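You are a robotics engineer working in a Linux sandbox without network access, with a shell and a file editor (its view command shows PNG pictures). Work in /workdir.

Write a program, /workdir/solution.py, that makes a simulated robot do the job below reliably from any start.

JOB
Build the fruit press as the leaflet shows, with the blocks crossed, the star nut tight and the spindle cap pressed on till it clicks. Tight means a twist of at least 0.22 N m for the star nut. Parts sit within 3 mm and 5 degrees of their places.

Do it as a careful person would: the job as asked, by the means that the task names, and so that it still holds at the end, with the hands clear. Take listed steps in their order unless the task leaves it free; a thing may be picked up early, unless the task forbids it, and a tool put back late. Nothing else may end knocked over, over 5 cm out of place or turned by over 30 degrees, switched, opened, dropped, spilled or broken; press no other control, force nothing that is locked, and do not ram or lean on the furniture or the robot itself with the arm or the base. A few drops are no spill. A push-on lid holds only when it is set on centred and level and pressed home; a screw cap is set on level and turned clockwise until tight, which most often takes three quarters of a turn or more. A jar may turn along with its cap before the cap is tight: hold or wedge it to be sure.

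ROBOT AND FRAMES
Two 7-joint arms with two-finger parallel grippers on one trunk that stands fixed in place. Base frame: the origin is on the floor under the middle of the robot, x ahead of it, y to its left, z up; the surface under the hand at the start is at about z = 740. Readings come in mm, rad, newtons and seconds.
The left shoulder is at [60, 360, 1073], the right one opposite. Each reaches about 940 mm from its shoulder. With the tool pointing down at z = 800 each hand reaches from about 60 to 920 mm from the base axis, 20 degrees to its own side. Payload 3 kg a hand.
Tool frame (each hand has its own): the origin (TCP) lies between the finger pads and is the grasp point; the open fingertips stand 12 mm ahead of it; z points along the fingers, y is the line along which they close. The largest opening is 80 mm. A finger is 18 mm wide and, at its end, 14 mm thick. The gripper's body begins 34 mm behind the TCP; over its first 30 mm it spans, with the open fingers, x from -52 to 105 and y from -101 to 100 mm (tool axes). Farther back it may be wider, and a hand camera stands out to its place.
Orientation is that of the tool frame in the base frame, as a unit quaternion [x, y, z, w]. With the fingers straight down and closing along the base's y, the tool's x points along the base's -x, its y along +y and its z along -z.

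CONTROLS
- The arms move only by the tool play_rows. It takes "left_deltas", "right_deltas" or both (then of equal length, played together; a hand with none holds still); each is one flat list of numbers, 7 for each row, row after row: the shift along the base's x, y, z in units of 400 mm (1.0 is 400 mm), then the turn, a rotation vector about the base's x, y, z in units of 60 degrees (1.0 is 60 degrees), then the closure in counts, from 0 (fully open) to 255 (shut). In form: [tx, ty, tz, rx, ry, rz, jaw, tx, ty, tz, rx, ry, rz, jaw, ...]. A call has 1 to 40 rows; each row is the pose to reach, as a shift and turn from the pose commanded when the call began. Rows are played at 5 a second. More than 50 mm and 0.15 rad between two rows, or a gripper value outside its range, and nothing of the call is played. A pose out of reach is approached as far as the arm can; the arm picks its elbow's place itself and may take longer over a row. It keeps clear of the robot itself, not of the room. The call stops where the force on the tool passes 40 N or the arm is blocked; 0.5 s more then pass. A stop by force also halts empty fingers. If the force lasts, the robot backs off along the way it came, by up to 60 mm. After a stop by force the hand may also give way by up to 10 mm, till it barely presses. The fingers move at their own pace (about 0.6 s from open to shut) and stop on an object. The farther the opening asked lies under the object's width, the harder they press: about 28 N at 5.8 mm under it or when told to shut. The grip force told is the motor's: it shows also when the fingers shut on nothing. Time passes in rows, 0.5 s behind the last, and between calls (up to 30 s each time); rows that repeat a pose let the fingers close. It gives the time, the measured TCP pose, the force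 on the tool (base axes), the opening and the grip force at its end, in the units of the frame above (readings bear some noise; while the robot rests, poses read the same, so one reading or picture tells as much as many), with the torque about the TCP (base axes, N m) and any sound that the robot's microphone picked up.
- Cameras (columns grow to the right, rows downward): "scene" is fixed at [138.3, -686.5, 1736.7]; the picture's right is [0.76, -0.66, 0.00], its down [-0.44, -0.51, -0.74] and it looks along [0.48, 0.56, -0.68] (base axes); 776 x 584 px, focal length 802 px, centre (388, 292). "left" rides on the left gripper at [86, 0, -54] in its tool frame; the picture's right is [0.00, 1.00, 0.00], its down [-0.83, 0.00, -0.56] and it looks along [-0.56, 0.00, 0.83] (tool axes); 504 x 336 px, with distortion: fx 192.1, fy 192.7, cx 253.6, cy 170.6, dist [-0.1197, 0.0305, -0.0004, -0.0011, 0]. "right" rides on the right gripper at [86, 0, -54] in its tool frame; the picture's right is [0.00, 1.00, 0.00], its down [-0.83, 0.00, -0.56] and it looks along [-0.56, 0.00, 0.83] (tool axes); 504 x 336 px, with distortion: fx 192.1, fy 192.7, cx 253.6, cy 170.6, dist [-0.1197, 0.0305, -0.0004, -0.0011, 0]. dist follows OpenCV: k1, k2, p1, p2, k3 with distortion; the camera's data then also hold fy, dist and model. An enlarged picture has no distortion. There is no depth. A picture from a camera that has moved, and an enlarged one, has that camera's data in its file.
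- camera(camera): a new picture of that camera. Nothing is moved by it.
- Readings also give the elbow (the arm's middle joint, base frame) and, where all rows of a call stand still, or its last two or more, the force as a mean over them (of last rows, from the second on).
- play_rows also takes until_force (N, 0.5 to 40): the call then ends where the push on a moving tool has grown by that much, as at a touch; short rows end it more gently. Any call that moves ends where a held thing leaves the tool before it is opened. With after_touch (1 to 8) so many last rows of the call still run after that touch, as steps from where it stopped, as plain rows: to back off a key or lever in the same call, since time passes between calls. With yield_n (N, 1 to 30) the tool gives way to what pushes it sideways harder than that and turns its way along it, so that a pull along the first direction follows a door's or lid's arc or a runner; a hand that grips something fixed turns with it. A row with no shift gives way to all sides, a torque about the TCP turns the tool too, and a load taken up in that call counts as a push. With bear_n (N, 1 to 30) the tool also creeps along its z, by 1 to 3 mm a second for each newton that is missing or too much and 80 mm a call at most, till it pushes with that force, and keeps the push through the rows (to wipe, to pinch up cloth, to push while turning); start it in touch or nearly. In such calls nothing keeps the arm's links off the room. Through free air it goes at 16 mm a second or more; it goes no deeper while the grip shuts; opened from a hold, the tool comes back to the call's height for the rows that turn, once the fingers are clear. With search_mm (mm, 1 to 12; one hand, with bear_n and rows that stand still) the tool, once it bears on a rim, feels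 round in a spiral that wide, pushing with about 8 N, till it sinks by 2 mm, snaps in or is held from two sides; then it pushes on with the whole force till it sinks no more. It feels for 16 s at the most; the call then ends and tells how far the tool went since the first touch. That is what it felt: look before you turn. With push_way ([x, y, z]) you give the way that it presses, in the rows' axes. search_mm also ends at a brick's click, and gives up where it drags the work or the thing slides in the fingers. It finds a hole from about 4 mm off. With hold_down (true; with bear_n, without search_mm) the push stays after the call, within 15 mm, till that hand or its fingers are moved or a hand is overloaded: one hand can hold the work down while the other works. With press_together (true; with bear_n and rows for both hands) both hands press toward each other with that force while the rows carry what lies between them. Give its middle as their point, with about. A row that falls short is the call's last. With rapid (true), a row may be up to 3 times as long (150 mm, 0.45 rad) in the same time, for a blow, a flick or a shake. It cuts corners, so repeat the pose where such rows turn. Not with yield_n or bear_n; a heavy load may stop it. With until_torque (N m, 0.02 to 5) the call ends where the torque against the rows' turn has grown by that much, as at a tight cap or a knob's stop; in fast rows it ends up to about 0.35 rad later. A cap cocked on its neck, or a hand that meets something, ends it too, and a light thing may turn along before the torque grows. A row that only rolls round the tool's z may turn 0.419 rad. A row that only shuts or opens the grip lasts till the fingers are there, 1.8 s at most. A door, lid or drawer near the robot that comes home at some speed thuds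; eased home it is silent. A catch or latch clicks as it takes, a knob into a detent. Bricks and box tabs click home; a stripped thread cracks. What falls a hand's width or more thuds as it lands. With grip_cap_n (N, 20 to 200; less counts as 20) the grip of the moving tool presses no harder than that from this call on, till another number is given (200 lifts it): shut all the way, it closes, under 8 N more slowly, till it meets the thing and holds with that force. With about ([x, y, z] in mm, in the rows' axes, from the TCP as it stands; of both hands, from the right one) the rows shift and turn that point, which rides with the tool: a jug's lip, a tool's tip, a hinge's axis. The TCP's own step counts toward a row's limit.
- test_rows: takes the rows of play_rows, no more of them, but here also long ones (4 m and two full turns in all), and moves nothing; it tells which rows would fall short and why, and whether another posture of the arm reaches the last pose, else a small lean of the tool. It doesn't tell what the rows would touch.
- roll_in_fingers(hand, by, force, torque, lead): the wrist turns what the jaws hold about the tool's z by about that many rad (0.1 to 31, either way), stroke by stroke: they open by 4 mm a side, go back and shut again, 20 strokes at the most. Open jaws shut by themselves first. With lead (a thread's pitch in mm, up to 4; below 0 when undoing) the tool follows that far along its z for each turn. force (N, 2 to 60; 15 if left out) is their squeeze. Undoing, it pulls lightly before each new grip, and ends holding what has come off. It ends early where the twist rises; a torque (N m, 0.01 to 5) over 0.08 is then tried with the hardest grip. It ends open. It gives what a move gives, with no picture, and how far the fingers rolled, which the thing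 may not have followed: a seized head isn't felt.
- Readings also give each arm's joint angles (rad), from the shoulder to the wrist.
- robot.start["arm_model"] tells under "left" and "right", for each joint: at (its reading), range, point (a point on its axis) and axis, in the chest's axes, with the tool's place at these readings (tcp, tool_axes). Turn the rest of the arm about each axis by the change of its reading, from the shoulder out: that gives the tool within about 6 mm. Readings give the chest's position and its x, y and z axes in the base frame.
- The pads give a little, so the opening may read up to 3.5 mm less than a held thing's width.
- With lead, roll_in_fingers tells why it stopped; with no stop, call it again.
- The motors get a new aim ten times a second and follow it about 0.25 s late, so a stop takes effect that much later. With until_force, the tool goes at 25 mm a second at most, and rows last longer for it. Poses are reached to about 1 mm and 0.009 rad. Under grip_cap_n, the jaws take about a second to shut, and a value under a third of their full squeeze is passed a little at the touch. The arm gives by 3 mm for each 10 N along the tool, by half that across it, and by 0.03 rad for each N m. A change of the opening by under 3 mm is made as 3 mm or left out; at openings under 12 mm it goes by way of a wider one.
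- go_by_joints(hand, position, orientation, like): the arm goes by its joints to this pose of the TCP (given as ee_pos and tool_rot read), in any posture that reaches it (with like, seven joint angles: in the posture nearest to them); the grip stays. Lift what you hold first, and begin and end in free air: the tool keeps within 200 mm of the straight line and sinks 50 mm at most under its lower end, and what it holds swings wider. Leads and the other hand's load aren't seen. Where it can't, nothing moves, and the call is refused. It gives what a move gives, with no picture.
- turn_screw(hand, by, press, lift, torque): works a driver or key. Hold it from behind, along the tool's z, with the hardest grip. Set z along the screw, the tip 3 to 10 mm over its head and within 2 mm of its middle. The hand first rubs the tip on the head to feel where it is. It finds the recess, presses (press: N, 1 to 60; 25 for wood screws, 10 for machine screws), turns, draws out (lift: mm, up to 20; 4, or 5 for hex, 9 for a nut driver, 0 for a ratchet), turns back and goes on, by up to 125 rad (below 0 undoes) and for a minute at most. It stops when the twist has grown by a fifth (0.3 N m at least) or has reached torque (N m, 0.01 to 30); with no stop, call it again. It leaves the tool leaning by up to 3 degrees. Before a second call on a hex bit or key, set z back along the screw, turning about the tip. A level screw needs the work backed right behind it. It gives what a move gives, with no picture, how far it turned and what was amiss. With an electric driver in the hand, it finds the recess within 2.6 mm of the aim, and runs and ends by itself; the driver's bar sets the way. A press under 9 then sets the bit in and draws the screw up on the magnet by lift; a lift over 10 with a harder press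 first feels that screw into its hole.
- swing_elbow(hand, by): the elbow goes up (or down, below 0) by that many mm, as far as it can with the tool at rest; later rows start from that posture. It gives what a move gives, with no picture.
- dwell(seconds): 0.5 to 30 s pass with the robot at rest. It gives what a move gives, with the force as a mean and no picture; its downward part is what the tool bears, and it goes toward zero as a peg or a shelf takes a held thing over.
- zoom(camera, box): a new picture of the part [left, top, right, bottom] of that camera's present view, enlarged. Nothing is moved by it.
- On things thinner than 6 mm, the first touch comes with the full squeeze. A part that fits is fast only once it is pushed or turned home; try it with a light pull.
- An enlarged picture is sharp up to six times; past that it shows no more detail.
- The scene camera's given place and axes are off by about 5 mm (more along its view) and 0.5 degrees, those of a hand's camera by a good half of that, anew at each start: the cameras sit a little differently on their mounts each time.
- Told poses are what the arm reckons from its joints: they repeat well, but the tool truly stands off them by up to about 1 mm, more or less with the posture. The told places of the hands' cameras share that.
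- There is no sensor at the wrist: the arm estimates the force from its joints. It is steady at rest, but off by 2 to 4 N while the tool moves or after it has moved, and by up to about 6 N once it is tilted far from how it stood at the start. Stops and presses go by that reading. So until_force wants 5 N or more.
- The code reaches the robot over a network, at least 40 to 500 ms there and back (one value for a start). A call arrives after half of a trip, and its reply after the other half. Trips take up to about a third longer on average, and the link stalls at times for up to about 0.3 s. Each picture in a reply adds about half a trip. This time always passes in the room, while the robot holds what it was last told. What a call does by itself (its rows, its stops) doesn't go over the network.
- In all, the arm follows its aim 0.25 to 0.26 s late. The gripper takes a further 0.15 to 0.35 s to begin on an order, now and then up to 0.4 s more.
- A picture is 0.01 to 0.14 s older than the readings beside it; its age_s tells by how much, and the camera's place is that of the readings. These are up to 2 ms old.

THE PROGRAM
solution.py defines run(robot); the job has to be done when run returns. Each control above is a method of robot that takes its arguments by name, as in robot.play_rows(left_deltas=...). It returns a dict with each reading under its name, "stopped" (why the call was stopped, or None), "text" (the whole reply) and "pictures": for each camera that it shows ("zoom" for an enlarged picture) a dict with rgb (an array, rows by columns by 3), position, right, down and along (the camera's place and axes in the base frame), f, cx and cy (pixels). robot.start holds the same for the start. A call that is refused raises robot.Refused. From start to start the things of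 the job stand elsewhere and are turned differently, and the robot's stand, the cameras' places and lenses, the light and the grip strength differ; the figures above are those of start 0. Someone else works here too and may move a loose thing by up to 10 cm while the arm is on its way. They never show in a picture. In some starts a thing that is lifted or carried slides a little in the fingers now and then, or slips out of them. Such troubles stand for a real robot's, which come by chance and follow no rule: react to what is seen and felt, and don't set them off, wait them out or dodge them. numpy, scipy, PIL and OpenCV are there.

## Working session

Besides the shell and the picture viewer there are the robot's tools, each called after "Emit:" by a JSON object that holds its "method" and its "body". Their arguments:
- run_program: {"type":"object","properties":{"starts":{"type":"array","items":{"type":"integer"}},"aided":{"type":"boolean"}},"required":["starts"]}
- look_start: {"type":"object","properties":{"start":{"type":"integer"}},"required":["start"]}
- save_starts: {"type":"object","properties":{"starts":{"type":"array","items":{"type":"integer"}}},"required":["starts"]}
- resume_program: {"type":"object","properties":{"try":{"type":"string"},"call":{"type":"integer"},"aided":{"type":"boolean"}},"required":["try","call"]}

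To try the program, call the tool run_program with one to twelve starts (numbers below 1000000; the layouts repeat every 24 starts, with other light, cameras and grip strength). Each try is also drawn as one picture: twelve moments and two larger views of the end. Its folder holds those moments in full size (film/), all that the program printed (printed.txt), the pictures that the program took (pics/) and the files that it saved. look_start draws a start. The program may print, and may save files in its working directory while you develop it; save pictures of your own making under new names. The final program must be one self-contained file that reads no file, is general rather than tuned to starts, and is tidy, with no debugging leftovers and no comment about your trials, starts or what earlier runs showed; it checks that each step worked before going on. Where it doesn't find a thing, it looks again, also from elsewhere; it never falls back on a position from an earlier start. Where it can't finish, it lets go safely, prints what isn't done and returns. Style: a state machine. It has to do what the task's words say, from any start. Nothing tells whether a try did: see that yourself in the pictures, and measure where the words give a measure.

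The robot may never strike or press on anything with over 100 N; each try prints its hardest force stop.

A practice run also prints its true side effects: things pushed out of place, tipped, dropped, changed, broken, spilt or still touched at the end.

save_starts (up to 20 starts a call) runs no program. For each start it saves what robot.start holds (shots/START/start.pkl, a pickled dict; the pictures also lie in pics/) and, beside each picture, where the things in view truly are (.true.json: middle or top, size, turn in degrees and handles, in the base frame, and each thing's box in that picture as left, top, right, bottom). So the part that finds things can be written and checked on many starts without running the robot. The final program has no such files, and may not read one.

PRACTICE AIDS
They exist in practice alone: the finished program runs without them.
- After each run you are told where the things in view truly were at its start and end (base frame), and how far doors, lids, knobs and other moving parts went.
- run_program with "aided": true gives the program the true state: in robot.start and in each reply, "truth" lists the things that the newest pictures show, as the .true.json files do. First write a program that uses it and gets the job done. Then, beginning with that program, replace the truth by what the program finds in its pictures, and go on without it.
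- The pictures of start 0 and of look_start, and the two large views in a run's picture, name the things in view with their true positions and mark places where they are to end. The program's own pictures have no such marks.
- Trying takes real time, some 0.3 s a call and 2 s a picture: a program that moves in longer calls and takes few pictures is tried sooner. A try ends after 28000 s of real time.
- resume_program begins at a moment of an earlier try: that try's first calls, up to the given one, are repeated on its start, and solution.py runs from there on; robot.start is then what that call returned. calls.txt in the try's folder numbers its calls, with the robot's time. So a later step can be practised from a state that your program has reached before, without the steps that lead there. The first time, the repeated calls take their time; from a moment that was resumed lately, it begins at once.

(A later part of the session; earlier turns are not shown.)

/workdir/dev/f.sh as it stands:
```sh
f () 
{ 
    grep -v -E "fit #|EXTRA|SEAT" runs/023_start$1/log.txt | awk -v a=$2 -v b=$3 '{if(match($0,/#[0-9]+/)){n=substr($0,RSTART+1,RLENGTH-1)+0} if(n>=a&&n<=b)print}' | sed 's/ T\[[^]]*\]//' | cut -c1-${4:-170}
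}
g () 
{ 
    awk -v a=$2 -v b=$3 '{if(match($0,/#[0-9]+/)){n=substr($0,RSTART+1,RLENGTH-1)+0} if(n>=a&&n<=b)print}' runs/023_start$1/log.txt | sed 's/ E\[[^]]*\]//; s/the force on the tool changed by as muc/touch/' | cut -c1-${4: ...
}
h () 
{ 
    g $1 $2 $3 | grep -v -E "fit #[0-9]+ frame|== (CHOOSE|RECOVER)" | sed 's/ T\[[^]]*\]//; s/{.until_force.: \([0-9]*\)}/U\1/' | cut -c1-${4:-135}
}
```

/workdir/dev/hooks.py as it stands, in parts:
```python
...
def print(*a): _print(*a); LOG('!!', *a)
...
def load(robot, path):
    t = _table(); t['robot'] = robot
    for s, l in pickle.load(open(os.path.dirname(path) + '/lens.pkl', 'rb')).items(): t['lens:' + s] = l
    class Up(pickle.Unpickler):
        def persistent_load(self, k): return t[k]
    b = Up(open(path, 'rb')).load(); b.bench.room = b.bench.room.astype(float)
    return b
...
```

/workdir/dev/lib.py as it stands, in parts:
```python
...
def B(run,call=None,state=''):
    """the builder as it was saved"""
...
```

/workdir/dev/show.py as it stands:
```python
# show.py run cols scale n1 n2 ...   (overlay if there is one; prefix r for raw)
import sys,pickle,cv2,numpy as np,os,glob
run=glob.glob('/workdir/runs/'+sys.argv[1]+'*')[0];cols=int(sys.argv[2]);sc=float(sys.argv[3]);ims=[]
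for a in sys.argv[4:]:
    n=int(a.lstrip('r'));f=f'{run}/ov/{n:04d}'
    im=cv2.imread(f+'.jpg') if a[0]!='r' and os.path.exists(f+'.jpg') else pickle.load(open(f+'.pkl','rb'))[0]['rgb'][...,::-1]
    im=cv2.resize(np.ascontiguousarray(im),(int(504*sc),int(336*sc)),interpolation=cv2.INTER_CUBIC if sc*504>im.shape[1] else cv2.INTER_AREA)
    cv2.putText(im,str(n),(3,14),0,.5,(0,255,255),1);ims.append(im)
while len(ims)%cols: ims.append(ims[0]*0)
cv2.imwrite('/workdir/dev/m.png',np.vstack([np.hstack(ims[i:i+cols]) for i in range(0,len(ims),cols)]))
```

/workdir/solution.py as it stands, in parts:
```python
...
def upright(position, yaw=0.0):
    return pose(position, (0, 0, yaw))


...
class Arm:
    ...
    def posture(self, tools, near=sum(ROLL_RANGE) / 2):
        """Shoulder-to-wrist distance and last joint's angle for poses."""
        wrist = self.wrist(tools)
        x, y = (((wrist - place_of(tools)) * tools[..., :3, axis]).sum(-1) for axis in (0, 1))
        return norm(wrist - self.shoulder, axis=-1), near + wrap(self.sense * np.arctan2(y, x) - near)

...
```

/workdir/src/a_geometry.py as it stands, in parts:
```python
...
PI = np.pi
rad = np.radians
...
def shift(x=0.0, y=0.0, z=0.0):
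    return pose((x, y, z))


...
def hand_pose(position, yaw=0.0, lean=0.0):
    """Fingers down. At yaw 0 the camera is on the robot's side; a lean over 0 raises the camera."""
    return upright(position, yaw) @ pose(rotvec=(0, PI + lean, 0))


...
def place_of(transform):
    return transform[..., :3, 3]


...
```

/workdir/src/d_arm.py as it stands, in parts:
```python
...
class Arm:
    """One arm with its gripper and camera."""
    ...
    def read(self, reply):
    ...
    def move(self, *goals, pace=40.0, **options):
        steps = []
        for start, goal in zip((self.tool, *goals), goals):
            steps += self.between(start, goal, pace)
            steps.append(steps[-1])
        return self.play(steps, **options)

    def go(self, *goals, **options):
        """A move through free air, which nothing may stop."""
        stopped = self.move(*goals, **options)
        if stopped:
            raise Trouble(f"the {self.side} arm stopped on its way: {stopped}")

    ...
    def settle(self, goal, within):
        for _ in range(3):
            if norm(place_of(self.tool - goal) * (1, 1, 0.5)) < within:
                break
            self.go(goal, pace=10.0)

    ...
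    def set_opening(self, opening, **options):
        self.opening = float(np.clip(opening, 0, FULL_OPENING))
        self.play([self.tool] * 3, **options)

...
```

```bash
cd /workdir; . dev/f.sh; h 29 346 372; python dev/show.py 023_start29 3 1 r349 r354 r356 r358 r367 r369
```

```text
  #346 t678 l rows 3  -> [815.8, 240.5, 850.8] F[1.3, -1.8, 0.4] w16.4 g0  
    EXTRA ['hardest press of base, trunk or arm so far: 48 N', 'stops so far: 14']
    fit #347 stave 0.84/105 (819.4 239.9 750.0|-0.0 -0.0 0.5)
  #348 t681 l rows 7 U8 -> [816.4, 240.2, 827.1] F[0.6, -2.1, 1.4] w16.4 g0  
    EXTRA ['hardest press of base, trunk or arm so far: 48 N', 'stops so far: 14']
    fit #349 stave 0.63/103 (819.1 239.2 750.0|-0.0 -0.0 1.9)
  #350 t683 l rows 3  -> [816.5, 240.3, 827.2] F[0.5, -1.7, 1.6] w7.4 g37  
    EXTRA ['hardest press of base, trunk or arm so far: 48 N', 'stops so far: 14']
  #351 t684 l rows 5  -> [816.9, 240.1, 852.9] F[0.6, -0.6, -0.4] w7.4 g37  
    EXTRA ['hardest press of base, trunk or arm so far: 48 N', 'stops so far: 14']
== INSERT #351 t684 cpu141
  #352 t688 l rows 17  -> [594.3, -78.6, 1018.8] F[-0.1, -1.9, -0.1] w6.6 g37  
    EXTRA ['hardest press of base, trunk or arm so far: 48 N', 'stops so far: 14']
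  #353 t690 l rows 3  -> [595.3, -78.1, 953.6] F[-0.4, 0.2, 1.2] w6.6 g37  
    EXTRA ['hardest press of base, trunk or arm so far: 48 N', 'stops so far: 14']
    fit #354 stave 0.51/77 (596.3 -80.5 876.7|-0.1 0.8 -48.6) d [-0.7  0.2  0.1] [-0.3  0.5 -0. ]
    fit #354 stave 0.65/77 (597.4 -81.8 870.4|0.4 1.8 -48.6) d [ 0.4 -1.1 -6.2] [-0.2  1.6 -0. ]
    fit #354 stave 0.62/82 (597.9 -82.2 877.1|-0.4 0.1 -48.6) d [ 0.9 -1.6  0.4] [-0.3 -0.2 -0.1]
    fit #354 stave 0.61/72 (597.6 -81.9 872.7|-0.2 0.4 -48.6) d [ 0.6 -1.2 -4. ] [-0.2  0.2 -0. ]
!! SLID? 354 stave (1.1 -0.4 -6.2|-0.2 1.6 -0.0)
  #355 t692 l rows 4  -> [583.2, -66.3, 988.6] F[-0.3, -1.1, 0.7] w6.6 g37  
    EXTRA ['hardest press of base, trunk or arm so far: 48 N', 'stops so far: 14']
    fit #356 stave 0.18/72 (584.6 -68.6 911.3|0.0 0.2 -48.5) d [-0.   0.2  0. ] [ 0.1  0.1 -0. ]
    fit #356 stave 0.40/42 (578.4 -61.1 908.0|1.2 3.2 -48.5) d [-6.3  7.6 -3.2] [-0.1  3.2 -0. ]
    fit #356 stave 0.42/33 (578.8 -61.9 912.2|-0.4 -0.0 -48.6) d [-5.9  6.8  0.9] [-0.2 -0.3 -0. ]
    fit #356 stave 0.44/39 (578.8 -61.8 912.9|1.0 2.9 -48.5) d [-5.8  6.9  1.7] [-0.1  2.8 -0. ]
!! SLID? 356 stave (-9.1 0.2 1.6|-0.1 2.8 -0.0)
  #357 t695 l rows 8  -> [596.4, -78.3, 944.5] F[2.5, -3.8, 18.4] w6.6 g37  
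    EXTRA ['hardest press of base, trunk or arm so far: 48 N', 'stops so far: 14']
  #359 t697 l rows 3  -> [595.7, -78.6, 941.7] F[2.8, -5.0, 30.3] w6.8 g37  
    EXTRA ['hardest press of base, trunk or arm so far: 48 N', 'stops so far: 14']
  #360 t698 l rows 2  -> [594.5, -75.8, 933.0] F[2.2, -3.8, 28.0] w7.3 g37  
    EXTRA ['hardest press of base, trunk or arm so far: 48 N', 'stops so far: 14']
  #361 t699 l rows 2  -> [595.1, -76.3, 932.9] F[0.6, -3.4, 26.3] w7.3 g37  
    EXTRA ['hardest press of base, trunk or arm so far: 48 N', 'stops so far: 14']
  #362 t701 l rows 8 U9 -> [596.4, -78.2, 930.6] F[2.6, -5.8, 32.7] w7.3 g38  
    EXTRA ['hardest press of base, trunk or arm so far: 48 N', 'stops so far: 14']
  #363 t702 l rows 15 U9 -> [596.1, -78.9, 930.4] F[0.1, -2.7, 2.5] w7.3 g37 row 3 (left hand): the force on the t
    EXTRA ['hardest press of base, trunk or arm so far: 48 N', 'stops so far: 15, the hardest at 46 N']
!! insert: the stave doesn't go in
  #364 t704 l rows 7  -> [597.0, -78.6, 1008.9] F[0.1, -1.6, 0.0] w7.3 g37  
    EXTRA ['hardest press of base, trunk or arm so far: 48 N', 'stops so far: 15, the hardest at 46 N']
== INSERT #364 t704 cpu142
  #365 t706 l rows 2  -> [595.2, -76.5, 974.2] F[-0.6, -0.3, 1.0] w7.3 g37  
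    EXTRA ['hardest press of base, trunk or arm so far: 48 N', 'stops so far: 15, the hardest at 46 N']
  #366 t707 l rows 2  -> [594.8, -76.6, 952.8] F[-0.8, -1.3, 0.9] w7.3 g37  
    EXTRA ['hardest press of base, trunk or arm so far: 48 N', 'stops so far: 15, the hardest at 46 N']
    fit #367 stave 0.48/79 (596.6 -78.6 875.4|-0.1 0.2 -48.3) d [ 0.4  0.3 -0.3] [ 0.2 -0.2 -0. ]
    fit #367 stave 0.67/85 (597.8 -81.6 874.4|-0.7 0.8 -48.2) d [ 1.6 -2.7 -1.4] [-0.6  0.2  0.1]
    fit #367 stave 0.55/96 (598.4 -81.9 881.4|-0.2 0.7 -48.3) d [ 2.2 -3.   5.7] [-0.1  0.3  0. ]
    fit #367 stave 0.70/73 (598.3 -80.6 869.2|-0.4 -0.9 -48.7) d [ 2.  -1.7 -6.5] [ 0.4 -1.3 -0.4]
!! SLID? 367 stave (3.1 -0.6 -1.3|-0.6 0.2 0.1)
  #368 t709 l rows 4  -> [583.6, -64.6, 988.0] F[-0.1, -0.9, 1.2] w7.3 g37  
    EXTRA ['hardest press of base, trunk or arm so far: 48 N', 'stops so far: 15, the hardest at 46 N']
    fit #369 stave 0.40/72 (585.2 -67.4 910.8|-0.4 0.4 -48.3) d [ 0.1 -0.1 -0.2] [-0.1 -0.1  0. ]
    fit #369 stave 0.51/37 (578.9 -60.6 911.7|-0.8 0.1 -48.3) d [-6.1  6.8  0.7] [-0.3 -0.5  0. ]
    fit #369 stave 0.47/40 (579.7 -61.3 910.5|-0.7 -0.2 -48.4) d [-5.4  6.1 -0.5] [-0.1 -0.7 -0.1]
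    fit #369 stave 0.40/42 (578.6 -60.2 909.3|0.1 1.4 -48.3) d [-6.4  7.2 -1.6] [-0.1  1.   0. ]
!! SLID? 369 stave (-9.2 -0.1 0.7|-0.3 -0.5 0.0)
  #370 t712 l rows 8  -> [594.7, -76.7, 934.6] F[0.2, -1.5, 0.3] w7.3 g37  
    EXTRA ['hardest press of base, trunk or arm so far: 48 N', 'stops so far: 15, the hardest at 46 N']
  #372 t713 l rows 2  -> [595.3, -75.9, 934.6] F[-0.1, -1.3, 0.2] w7.3 g37  
    EXTRA ['hardest press of base, trunk or arm so far: 48 N', 'stops so far: 15, the hardest at 46 N']
```

View /workdir/dev/m.png

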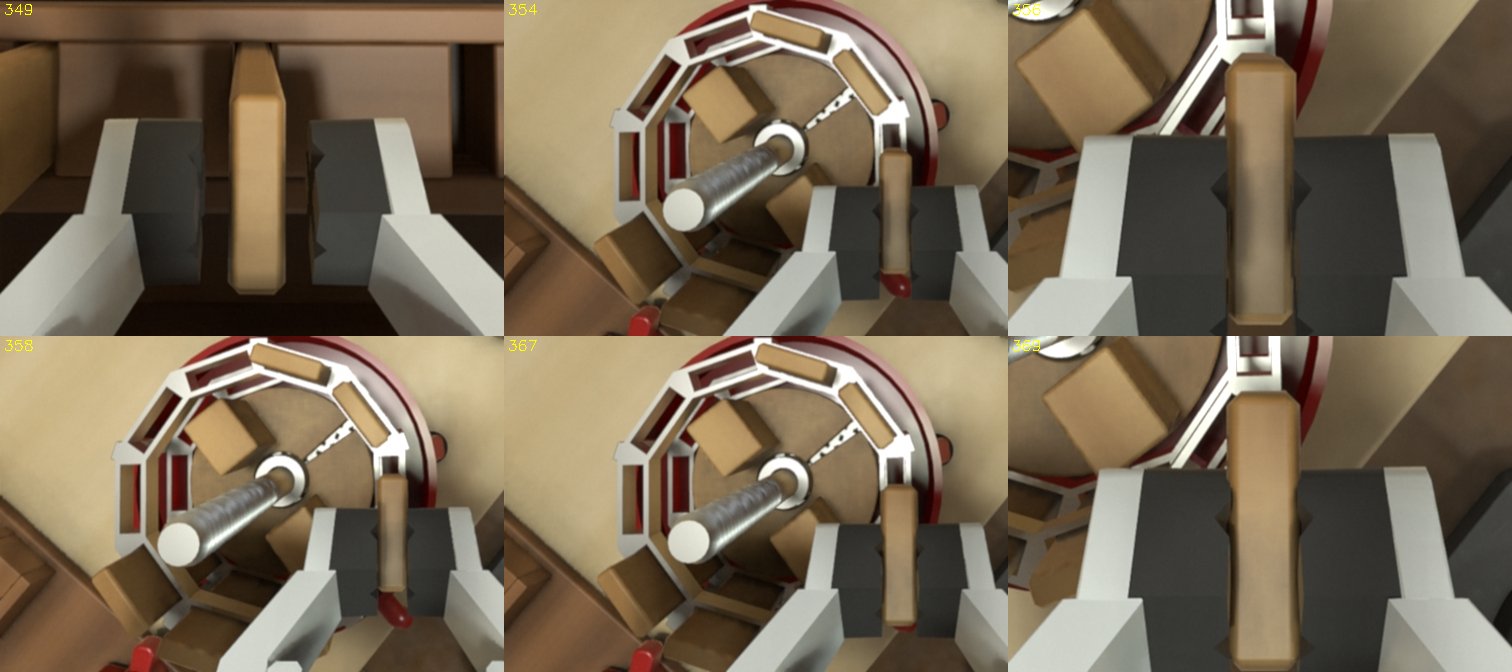

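```bash
cd /workdir; . dev/f.sh; h 34 175 181 260| grep -v -E "EXTRA|fit"; echo; h 25 49 53 260| grep -v -E "EXTRA|fit"; echo; h 33 36 50 | grep -v -E "EXTRA|fit"; ls runs/023_start33/st | head; for s in 0 1 2 3 4 5 6 7 8 9 10 11; do python - <<E
import pickle,numpy as np
p=pickle.load(open('/workdir/shots/$s/start.pkl','rb'))['pictures']['scene']
print($s,np.round(p['position']),np.round(p['along'],2),p['f'],p['rgb'].shape,[k for k in p if k not in('position','along','f','rgb','right','down','cx','cy')])
E
done; for s in 24 25 26 27 28 29 30 31 32 33 34 35; do grep -o "w[0-9.]* g[1-9][0-9]" runs/023_start$s/log.txt | head -1; done | tr '\n' ' '
```

```text
  #176 t455 l rows 3  -> [787.3, 192.5, 827.1] F[-0.3, -2.8, 0.3] w7.6 g35  
  #177 t457 l rows 5  -> [787.1, 192.6, 853.2] F[-0.7, -2.2, -2.8] w7.6 g35  
== INSERT #177 t457 cpu126
  #178 t459 l rows 12  -> [769.2, 155.2, 947.5] F[0.0, -2.6, -1.6] w0.0 g24 row 6 (left hand): the held thing left the tool; the 
!! insert: the left arm stopped on its way: stopped in row 6 (left hand): the held thing left the tool; the commanded pose is now the measured one
  #179 t461 l rows 3  -> [769.5, 155.8, 947.6] F[0.1, -2.1, -1.8] w15.8 g0  
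  #180 t463 l rows 6  -> [769.2, 155.5, 1009.4] F[-0.4, -2.6, -2.6] w15.8 g0  
== PICK #180 t463 cpu126 stave left grip 0 (789.6 192.0 750.0|-0.0 -0.0 0.3) -> (45.8 33.3 59.5|-0.0 0.0 126.0) cost 0.8
  #181 t465 l rows 5  -> [787.0, 192.7, 887.0] F[-0.2, -1.9, -1.5] w15.8 g0  

  #50 t173 r rows 9  -> [605.4, 99.1, 996.3] F[0.9, 1.4, -0.7] w80.0 g0  
   mount (-0.2 -0.2 0.0|-0.0 -0.0 -0.2) frame (609.5 98.3 739.1|-0.0 0.0 -83.9)
== PICK #51 t173 cpu81 drain plate right grip 0 (804.8 -110.6 742.0|0.0 0.0 -0.0) -> (-0.0 0.0 59.5|0.0 0.0 90.0) cost 0.8
  #52 t184 r rows 22  -> [804.2, -109.2, 951.1] F[0.6, 3.2, -0.3] w35.2 g0  
  #53 t185 r rows 5  -> [804.3, -109.7, 823.4] F[0.4, 2.8, -0.8] w35.2 g0  

  #37 t119 l rows 2  -> [640.5, 180.3, 778.2] F[-1.1, -1.7, 1.3] w21.3 g20  
  #38 t121 l rows 17 U6 -> [641.4, 179.7, 766.3] F[0.0, -0.1, 0.5] w21.3 g20 row 8 (left hand): touchh 
  #39 t123 l rows 3  -> [641.4, 179.7, 766.3] F[0.1, -0.3, 0.2] w34.2 g0  
  #40 t124 l rows 5  -> [640.9, 180.0, 811.4] F[-2.3, 0.6, -1.6] w34.2 g0  
== PICK #41 t124 cpu55 frame left grip 2 (732.3 -44.6 741.2|0.0 -0.0 -92.0) -> (632.2 -43.9 742.0|0.0 0.0 -100.0) cost 0.0
  #42 t131 l rows 25  -> [732.7, -45.1, 967.0] F[-0.2, 1.6, -0.9] w44.4 g0  
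  #44 t136 l rows 3  -> [732.7, -44.0, 945.6] F[-0.2, 0.7, -0.5] w44.4 g0  
  #46 t140 l rows 11 U8 -> [732.4, -44.2, 906.4] F[-1.0, 0.9, -0.5] w44.4 g0  
  #48 t142 l rows 3  -> [732.2, -44.3, 906.4] F[-0.3, 1.6, -0.8] w13.8 g21  
  #49 t144 l rows 5  -> [733.9, -42.7, 927.7] F[1.7, 3.9, -16.9] w13.5 g21  
== SET_DOWN #49 t144 cpu60
  #50 t145 l rows 6  -> [723.2, -45.1, 955.1] F[-0.3, 0.4, -0.7] w0.0 g14 row 3 (left hand): the held thing left the tool; the c
!! set_down: the left arm stopped on its way: stopped in row 3 (left hand): the held thing left the tool; the commanded pose is now the
0000_survey.pkl
0011_choose.pkl
0012_calibrate.pkl
0024_choose.pkl
0024_pick.pkl
0033_set_down.pkl
0041_choose.pkl
0041_pick.pkl
0049_set_down.pkl
0050_recover.pkl
0 [ 138. -686. 1737.] [ 0.48  0.56 -0.68] 802.3 (584, 776, 3) ['age_s']
1 [ 624. -652. 1412.] [ 0.16  0.77 -0.62] 636.1 (584, 776, 3) ['age_s']
2 [ 547. -735. 1487.] [ 0.28  0.67 -0.68] 643.1 (584, 776, 3) ['age_s']
3 [ 542.  -32. 1868.] [ 0.2  -0.02 -0.98] 758.4 (584, 776, 3) ['age_s']
4 [ 480.  194. 1837.] [ 0.24 -0.08 -0.97] 701.0 (584, 776, 3) ['age_s']
5 [ 343. -707. 1417.] [ 0.42  0.68 -0.6 ] 708.1 (584, 776, 3) ['age_s']
6 [ 548.  235. 1797.] [ 0.24 -0.06 -0.97] 770.0 (584, 776, 3) ['age_s']
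7 [ 423.  589. 1606.] [ 0.32 -0.5  -0.8 ] 559.1 (584, 776, 3) ['age_s']
8 [ 449. -741. 1512.] [ 0.28  0.72 -0.63] 747.9 (584, 776, 3) ['age_s']
9 [ 560.   71. 1827.] [ 0.21 -0.09 -0.97] 802.3 (584, 776, 3) ['age_s']
10 [ 428. -937. 1678.] [ 0.22  0.71 -0.67] 802.3 (584, 776, 3) ['age_s']
11 [   2. -727. 1560.] [ 0.6   0.58 -0.55] 802.3 (584, 776, 3) ['age_s']
w13.6 g33 w13.6 g44 w13.7 g30 w30.4 g45 w13.6 g23 w13.7 g37 w21.1 g34 w13.7 g29 w13.6 g40 w21.3 g20 w57.4 g36 w13.6 g32 
```

```bash
cd /workdir; . dev/f.sh; h 34 181 200 200| grep -v -E "EXTRA|fit" | head -30; ls runs/023_start34/ runs/023_start34/ov | head -30 | tr '\n' ' '; ls runs/023_start34/ov | grep pkl | sed -n 75,92p | tr '\n' ' '
```

```text
  #181 t465 l rows 5  -> [787.0, 192.7, 887.0] F[-0.2, -1.9, -1.5] w15.8 g0  
  #183 t467 l rows 3  -> [788.0, 192.2, 850.7] F[0.0, -1.7, -1.6] w15.8 g0  
  #185 t469 l rows 2  -> [786.9, 192.6, 850.4] F[0.5, -3.2, -0.6] w15.8 g0  
  #186 t471 l rows 7 U8 -> [787.3, 193.0, 827.3] F[-0.6, -1.7, -1.0] w15.8 g0  
!! pick: the stave is not where it was
  #188 t476 l rows 14  -> [787.5, 193.1, 1010.7] F[-0.4, -3.0, -2.1] w15.8 g0  
== SURVEY #188 t476 cpu127
  #189 t478 l rows 9  -> [594.8, 424.0, 1046.7] F[-0.5, -2.7, 0.6] w79.5 g0  
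  #191 t481 l rows 8  -> [593.7, 155.2, 1048.1] F[-0.1, -1.0, -2.6] w79.5 g0  
  #193 t486 l rows 14  -> [430.2, 459.6, 1059.8] F[1.1, -0.6, -0.6] w79.5 g0  
  #194 t490 r rows 14  -> [594.0, -108.7, 1046.9] F[1.8, 0.9, -0.6] w79.9 g0  
  #196 t493 r rows 8  -> [593.8, -358.2, 1046.7] F[1.0, 0.6, -2.3] w79.9 g0  
  #198 t497 r rows 14  -> [430.3, -461.0, 1060.5] F[-1.2, 1.0, -1.2] w79.9 g0  
  #199 t501 l rows 14  -> [724.6, 424.5, 1047.4] F[-0.1, -1.7, -1.8] w79.5 g0  
runs/023_start34/: calls.txt film film.png log.txt ov pics printed.txt solution.py st  runs/023_start34/ov: 0004.pkl 0006.pkl 0009.pkl 0011.pkl 0014.jpg 0014.pkl 0016.jpg 0016.pkl 0018.jpg 0018.pkl 0020.jpg 0020.pkl 0022.jpg 0022.pkl 0024.jpg 0024.pkl 0028.jpg 0028.pkl 0223.pkl 0229.pkl 0231.pkl 0237.pkl 0240.pkl 0242.pkl 0244.pkl 0249.pkl 0251.pkl 0257.pkl 0260.pkl 0262.pkl 0265.pkl 0270.pkl 0272.pkl 0277.pkl 0280.pkl 0282.pkl 
```

```bash
cd /workdir; python dev/show.py 023_start34 3 1 r182 r184 r187 r190 r192 r202
```

```text
(no output)
```

View /workdir/dev/m.png

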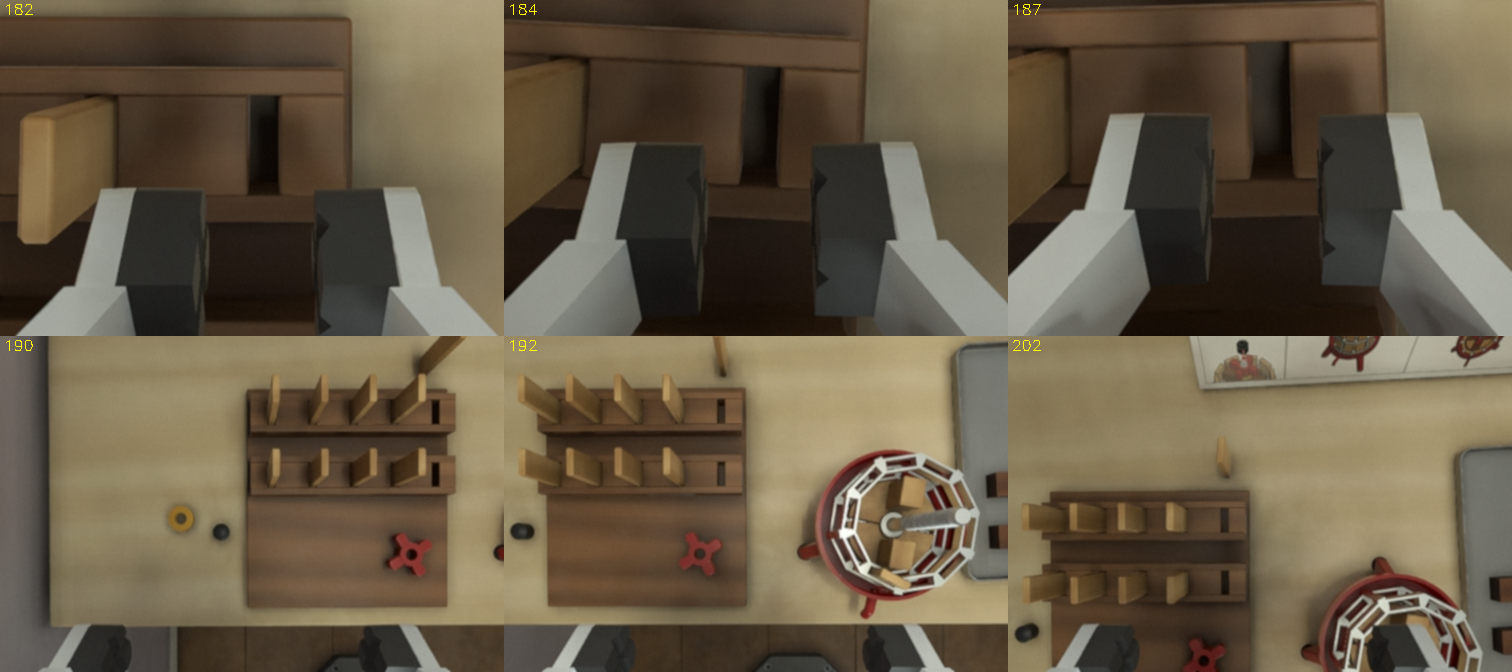

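```bash
cd /workdir; ls shots/9/pics; python - <<'E'
import json
for t in json.load(open('/workdir/shots/9/pics/000_scene.true.json'))[:40] if isinstance(json.load(open('/workdir/shots/9/pics/000_scene.true.json')),list) else json.load(open('/workdir/shots/9/pics/000_scene.true.json')).items(): print(str(t)[:260])
E
cat dev/x3.py | head -30
```

```text
000_left.json
000_left.png
000_left.true.json
000_right.json
000_right.png
000_right.true.json
000_scene.json
000_scene.png
000_scene.true.json
('time_s', 0.0)
('things', [{'name': 'fruit press frame', 'centre': [727.0, -44.0, 833.0], 'size': [171.0, 204.0, 186.0], 'yaw': -92.0, 'tilt': 0, 'foot_top_z': [740.0, 926.0], 'box': [354, 251, 484, 391]}, {'name': 'press stave', 'centre': [820.0, 340.0, 790.0], 'size': [28.
import pickle
def run(robot):
    L=Arm(robot,'left');R=Arm(robot,'right');log=[]
    R.go(R.rest)
    for a,ps in ((L,((660,400),(660,130),(790,130),(790,400))),(R,((660,-130),(660,-380)))):
        for x,y in ps:
            T=a.vantage(np.array([x,y,740.]),PI,rad(34),400);s=a.move(T)
            v=a.look(apply(T@CAMERA_IN_TOOL,[(-300,-270,400),(300,150,400)]))
            log.append((a.side,v.picture))
        a.go(a.rest)
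    pickle.dump(log,open('log.pkl','wb'))
```

```bash
cd /workdir; cat > dev/x4.py <<'E'

def run(robot):
    np.set_printoptions(suppress=True, precision=1)
    def truth(r):
        t = r['truth']; t = t['things'] if isinstance(t, dict) else t
        return next(x for x in t if 'frame' in x['name'])
    def tell(tag):
        r = robot.zoom(camera='scene', box=[0, 0, 776, 584]); f = truth(r)
        print(tag, 'tcp', place_of(a.tool), 'F', a.force, 'T', a.torque * 10, 'w', a.width, a.reply[a.side + '_grip_force'], f['centre'], f['yaw'], f['tilt'], f['foot_top_z'], a.reply['stopped'])
        return f
    f = truth(robot.start); c = np.array(f['centre'])
    L, R = Arm(robot, 'left'), Arm(robot, 'right')
    a, o = (R, L) if c[1] < 0 else (L, R)
    o.go(o.rest)
    for lift, way in ((3, -1), (3, 1), (5, -1), (5, 1), (1, -1), (8, -1)):
        f = tell('before'); c = np.array(f['centre'])
        yaw = rad(f['yaw'])
        sp = np.r_[c[:2] + OFF(yaw), 740 + 158]
        a.opening = 50
        g = hand_pose(sp, -a.sense * PI / 2)
        a.go(shift(z=70) @ g); a.go(g, pace=15.0); a.settle(g, 0.6); a.set_opening(0)
        tell('grip')
        a.move(shift(z=lift) @ g, pace=2.0); tell('lift %d' % lift)
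        for k in (1, 2, 3):
            a.move(shift(way * 15 * k, 0, lift) @ g, pace=3.0); tell(' pull')
        a.move(shift(way * 43, 0, 0) @ g, pace=2.0); tell('down')
        a.set_opening(50); a.go(shift(z=70) @ a.tool, pace=15.0)
    tell('end')
def OFF(yaw): return np.zeros(2)
E
python - <<'E'
exec(open('/workdir/dev/lib.py').read())
import json
for s in (33,28):
    b=B('023_start%d/'%s,None,'calibrate') if 0 else None
    import re
    L=[l for l in open(f'/workdir/runs/023_start{s}/log.txt') if 'mount' in l][:1];print(L)
    t=json.load(open(f'/workdir/shots/{s-24}/pics/000_scene.true.json'))['things'][0];print(t)
E
```

```text
['   mount (-0.6 -1.9 -5.6|-0.1 0.1 0.1) frame (732.3 -44.6 741.2|0.0 -0.0 -92.0)\n']
{'name': 'fruit press frame', 'centre': [727.0, -44.0, 833.0], 'size': [171.0, 204.0, 186.0], 'yaw': -92.0, 'tilt': 0, 'foot_top_z': [740.0, 926.0], 'box': [354, 251, 484, 391]}
['   mount (-1.2 -0.5 1.5|0.1 0.3 -0.6) frame (732.6 108.1 739.7|0.0 0.0 -91.4)\n']
{'name': 'fruit press frame', 'centre': [726.0, 108.0, 833.0], 'size': [171.0, 204.0, 186.0], 'yaw': -92.0, 'tilt': 0, 'foot_top_z': [740.0, 926.0], 'box': [335, 246, 447, 367]}
```

```bash
cd /workdir; sed -i 's/^def OFF(yaw).*/def OFF(yaw): return 6.0 * np.array([-np.sin(yaw), np.cos(yaw)])/' dev/x4.py; cat src/a_*.py src/b_*.py src/c_*.py src/d_*.py dev/x4.py > solution.py; python -m py_compile solution.py
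```

```text
(no output)
```

Emit:
{"method": "run_program", "body": {"starts": [33], "aided": true}}

```text
start 33: the program crashed; ended at 27 s after 18 calls; force stops 0; side effects: none; picture: runs/024_start33/film.png
truly, at the start (base frame, mm): fruit press frame middle [727.0, -44.0, 833.0], turned -92.0 degrees; press stave middle [820.0, 340.0, 790.0], turned 0.0 degrees; press stave middle [820.0, 290.0, 790.0], turned 0.0 degrees; press stave middle [820.0, 240.0, 790.0], turned 0.0 degrees; press stave middle [820.0, 190.0, 790.0], turned 0.0 degrees; press stave middle [820.0, 140.0, 790.0], turned 0.0 degrees; press stave middle [745.0, 340.0, 790.0], turned 0.0 degrees; press stave middle [745.0, 290.0, 790.0], turned 0.0 degrees; press stave middle [745.0, 240.0, 790.0], turned 0.0 degrees; press stave middle [745.0, 190.0, 790.0], turned 0.0 degrees; press stave middle [745.0, 140.0, 790.0], turned 0.0 degrees; drain plate middle [800.0, -263.0, 753.0], turned -90.0 degrees; half plate middle [829.0, -390.0, 767.0], turned -90.0 degrees; press block middle [700.0, -263.0, 753.0], turned -90.0 degrees; half plate middle [749.0, -390.0, 767.0], turned -90.0 degrees; press block middle [635.0, -263.0, 753.0], turned -90.0 degrees
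truly, at the end (base frame, mm): fruit press frame middle [714.0, -33.0, 833.0], turned -93.0 degrees; press stave middle [820.0, 340.0, 790.0], turned 0.0 degrees; press stave middle [820.0, 290.0, 790.0], turned 0.0 degrees; press stave middle [820.0, 240.0, 790.0], turned 0.0 degrees; press stave middle [820.0, 190.0, 790.0], turned 0.0 degrees; press stave middle [820.0, 140.0, 790.0], turned 0.0 degrees; press stave middle [745.0, 340.0, 790.0], turned 0.0 degrees; press stave middle [745.0, 290.0, 790.0], turned 0.0 degrees; press stave middle [745.0, 240.0, 790.0], turned 0.0 degrees; press stave middle [745.0, 190.0, 790.0], turned 0.0 degrees; press stave middle [745.0, 140.0, 790.0], turned 0.0 degrees; drain plate middle [800.0, -263.0, 753.0], turned -90.0 degrees; half plate middle [829.0, -390.0, 767.0], turned -90.0 degrees; press block middle [700.0, -263.0, 753.0], turned -90.0 degrees; half plate middle [749.0, -390.0, 767.0], turned -90.0 degrees; press block middle [635.0, -263.0, 753.0], turned -90.0 degrees
before tcp [ 604.9 -202.3 1038. ] F [0. 0. 0.] T [0. 0. 0.] w 80.1 0.0 [727.0, -44.0, 833.0] -92.0 0 [740.0, 926.0] None
grip tcp [732.9 -44.1 898.5] F [-2.6 -1.2  0.8] T [ 1.8 -2.   1.1] w 13.8 19.9 [727.0, -44.0, 833.0] -92.0 0 [740.0, 926.0] None
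lift 3 tcp [732.9 -44.1 898.5] F [-1.5 -0.3 -6.5] T [ 1.9 -2.4  1.5] w 13.8 19.5 [727.0, -44.0, 833.0] -92.0 0 [740.0, 926.0] None
 pull tcp [721.1 -43.7 902.4] F [ 8.3  1.9 -7. ] T [ 1.2 -4.   0.9] w 14.7 19.8 [720.0, -44.0, 836.0] -92.0 4 [736.0, 936.0] None
 pull tcp [704.3 -43.1 906.6] F [ 9.4  3.3 -2.4] T [ 1.7 -4.9  0.3] w 16.8 20.6 [709.0, -43.0, 840.0] -92.0 10 [731.0, 949.0] None
 pull tcp [689.2 -43.  908. ] F [ 9.   2.8 10.1] T [ 1.5 -5.6  0.6] w 18.6 20.3 [700.0, -43.0, 842.0] -92.0 15 [726.0, 959.0] None
down tcp [691.3 -45.1 900.9] F [ 7.4  0.6 16. ] T [ 0.4 -7.3  0.8] w 18.9 19.7 [700.0, -43.0, 842.0] -92.0 15 [726.0, 959.0] None
Traceback (most recent call last):
  File "solution.py", line 824, in run
    a.set_opening(50); a.go(shift(z=70) @ a.tool, pace=15.0)
                       ~~~~^^^^^^^^^^^^^^^^^^^^^^^^^^^^^^^^^
  File "solution.py", line 749, in go
    raise Trouble(f"the {self.side} arm stopped on its way: {stopped}")
<run_path>.Trouble: the right arm stopped on its way: it fell short
```

```bash
cd /workdir; python - <<'E'
s=open('dev/x4.py').read()
i=s.index("    for lift, way in");j=s.index("    tell('end')")
s=s[:i]+'''    for lift, more, dist in ((7, 4, 50), (6, 3, 50)):
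        f = tell('before'); c = np.array(f['centre'])
        yaw = rad(f['yaw'])
        F = upright(np.r_[c[:2] + OFF(yaw), 740], yaw)
        a.opening = 26
        g = F @ upright((0, 0, 0), rad(-72)) @ upright((56.65, 0, 0), PI / 2) @ hand_pose((2, 0, 107), 0, rad(45))
        g2 = F @ upright((0, 0, 0), rad(-108)) @ upright((56.65, 0, 0), -PI / 2) @ hand_pose((2, 0, 107), 0, rad(45))
        g = min((g, g2), key=lambda t: a.posture(t)[0]); print(a.posture(g))
        a.go(shift(z=130) @ g); a.move(shift(z=30) @ g, pace=10.0, until_force=10); a.settle(shift(z=30) @ g, 0.6); a.move(g, pace=4.0, until_force=8)
        tell('at'); a.set_opening(0)
        tell('grip')
        a.move(shift(z=lift) @ g, pace=2.0); tell('lift %d' % lift)
        for k in (1, 2, 3):
            a.move(shift(-dist / 3 * k, 0, lift + more * k / 3) @ g, pace=4.0); tell(' pull')
        a.move(shift(-dist + 1, 0, 2) @ g, pace=2.0, until_force=20); tell('down')
        a.set_opening(26); a.move(shift(z=100) @ a.tool, pace=15.0)
'''+s[j:]
open('dev/x4.py','w').write(s)
E
cat src/a_*.py src/b_*.py src/c_*.py src/d_*.py dev/x4.py > solution.py; python -m py_compile solution.py
```

```text
(no output)
```

Emit:
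{"method": "run_program", "body": {"starts": [33], "aided": true}}

```text
start 33: the program ran to its end; ended at 58 s after 40 calls; force stops 0; side effects: none; picture: runs/025_start33/film.png
truly, at the start (base frame, mm): fruit press frame middle [727.0, -44.0, 833.0], turned -92.0 degrees; press stave middle [820.0, 340.0, 790.0], turned 0.0 degrees; press stave middle [820.0, 290.0, 790.0], turned 0.0 degrees; press stave middle [820.0, 240.0, 790.0], turned 0.0 degrees; press stave middle [820.0, 190.0, 790.0], turned 0.0 degrees; press stave middle [820.0, 140.0, 790.0], turned 0.0 degrees; press stave middle [745.0, 340.0, 790.0], turned 0.0 degrees; press stave middle [745.0, 290.0, 790.0], turned 0.0 degrees; press stave middle [745.0, 240.0, 790.0], turned 0.0 degrees; press stave middle [745.0, 190.0, 790.0], turned 0.0 degrees; press stave middle [745.0, 140.0, 790.0], turned 0.0 degrees; drain plate middle [800.0, -263.0, 753.0], turned -90.0 degrees; half plate middle [829.0, -390.0, 767.0], turned -90.0 degrees; press block middle [700.0, -263.0, 753.0], turned -90.0 degrees; half plate middle [749.0, -390.0, 767.0], turned -90.0 degrees; press block middle [635.0, -263.0, 753.0], turned -90.0 degrees
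truly, at the end (base frame, mm): fruit press frame middle [639.0, -54.0, 833.0], turned -92.0 degrees; press stave middle [820.0, 340.0, 790.0], turned 0.0 degrees; press stave middle [820.0, 290.0, 790.0], turned 0.0 degrees; press stave middle [820.0, 240.0, 790.0], turned 0.0 degrees; press stave middle [820.0, 190.0, 790.0], turned 0.0 degrees; press stave middle [820.0, 140.0, 790.0], turned 0.0 degrees; press stave middle [745.0, 340.0, 790.0], turned 0.0 degrees; press stave middle [745.0, 290.0, 790.0], turned 0.0 degrees; press stave middle [745.0, 240.0, 790.0], turned 0.0 degrees; press stave middle [745.0, 190.0, 790.0], turned 0.0 degrees; press stave middle [745.0, 140.0, 790.0], turned 0.0 degrees; drain plate middle [800.0, -263.0, 753.0], turned -90.0 degrees; half plate middle [829.0, -390.0, 767.0], turned -90.0 degrees; press block middle [700.0, -263.0, 753.0], turned -90.0 degrees; half plate middle [749.0, -390.0, 767.0], turned -90.0 degrees; press block middle [635.0, -263.0, 753.0], turned -90.0 degrees
732617074571), np.float64(1.456502122034659))
at tcp [679.2 -61.5 847.1] F [-1.4 -1.3  1.4] T [-1.5 -2.3 -0.9] w 26.1 0.2 [727.0, -44.0, 833.0] -92.0 0 [740.0, 926.0] None
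grip tcp [679.4 -61.5 847.2] F [-0.8 -1.7  2. ] T [-1.  -2.4 -0.3] w 13.2 19.9 [727.0, -44.0, 833.0] -92.0 0 [740.0, 926.0] None
lift 7 tcp [678.4 -61.5 847.3] F [  2.7   0.8 -12.3] T [-2.4 -2.6 -0.4] w 13.2 20.1 [726.0, -44.0, 833.0] -92.0 0 [740.0, 926.0] None
 pull tcp [662.1 -62.  854. ] F [  4.5  -2.1 -17.5] T [-0.2  1.7 -0.4] w 13.2 20.2 [709.0, -46.0, 834.0] -93.0 1 [738.0, 931.0] None
 pull tcp [649.1 -62.1 862.6] F [ 8.9 -0.6 -7.8] T [ 0.3 -1.4 -2. ] w 13.2 19.7 [698.0, -48.0, 833.0] -92.0 0 [740.0, 926.0] None
 pull tcp [631.  -62.4 862.5] F [12.  -3.1  0.7] T [ 3.1 -3.6  0.4] w 13.5 19.6 [681.0, -48.0, 838.0] -92.0 7 [734.0, 942.0] None
down tcp [634.5 -62.9 858. ] F [ 6.8 -0.6 -4.2] T [-1.  -0.8 -0.1] w 13.2 20.3 [683.0, -49.0, 833.0] -92.0 0 [740.0, 926.0] stopped in row 7 (right hand): the force on the tool changed by as much as was asked; the commanded pose now lies on the row's line, as far along as the tool got
before tcp [632.1 -61.9 959.5] F [-1.8 -2.5 -0.1] T [ 0.7 -2.6 -1.9] w 26.1 0.1 [683.0, -49.0, 833.0] -92.0 0 [740.0, 926.0] None
(np.float64(551.3375235398197), np.float64(1.4567571736971956))
at tcp [634.9 -66.4 846.8] F [-1.4  0.3  2.9] T [-4.6 -2.4  0.7] w 26.1 0.1 [683.0, -49.0, 833.0] -92.0 0 [740.0, 926.0] None
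grip tcp [635.6 -66.1 846.8] F [1.2 0.1 1.2] T [-1.7 -2.3 -0.9] w 13.2 20.2 [683.0, -49.0, 833.0] -92.0 0 [740.0, 926.0] None
lift 6 tcp [634.8 -66.8 847.1] F [  4.6   0.6 -10.9] T [-1.  -2.8 -1.1] w 13.2 19.6 [682.0, -50.0, 833.0] -92.0 0 [740.0, 926.0] None
 pull tcp [617.4 -66.7 854.9] F [-10.8 -14.1  -6.4] T [-1.1  4.   2.8] w 13.2 18.2 [665.0, -51.0, 835.0] -92.0 2 [738.0, 931.0] None
 pull tcp [606.6 -67.5 859.6] F [ 8.  -2.  -8.9] T [-1.4  1.3 -2.1] w 13.2 19.8 [655.0, -54.0, 833.0] -92.0 0 [740.0, 926.0] None
 pull tcp [587.9 -67.2 860.4] F [10.1 -2.5 -2.2] T [ 1.5 -3.2 -4.5] w 13.2 19.3 [637.0, -54.0, 835.0] -93.0 2 [738.0, 931.0] None
down tcp [590.1 -67.2 861.7] F [ 2.4 -1.9 -5.4] T [-1.2  1.4 -1.2] w 13.2 20.1 [639.0, -54.0, 833.0] -92.0 0 [740.0, 926.0] stopped in row 6 (right hand): the force on the tool changed by as much as was asked; the commanded pose now lies on the row's line, as far along as the tool got
end tcp [587.5 -66.7 959.8] F [-1.6 -0.2 -2. ] T [ 0.5 -2.5 -0.4] w 26.1 0.0 [639.0, -54.0, 833.0] -92.0 0 [740.0, 926.0] None
```

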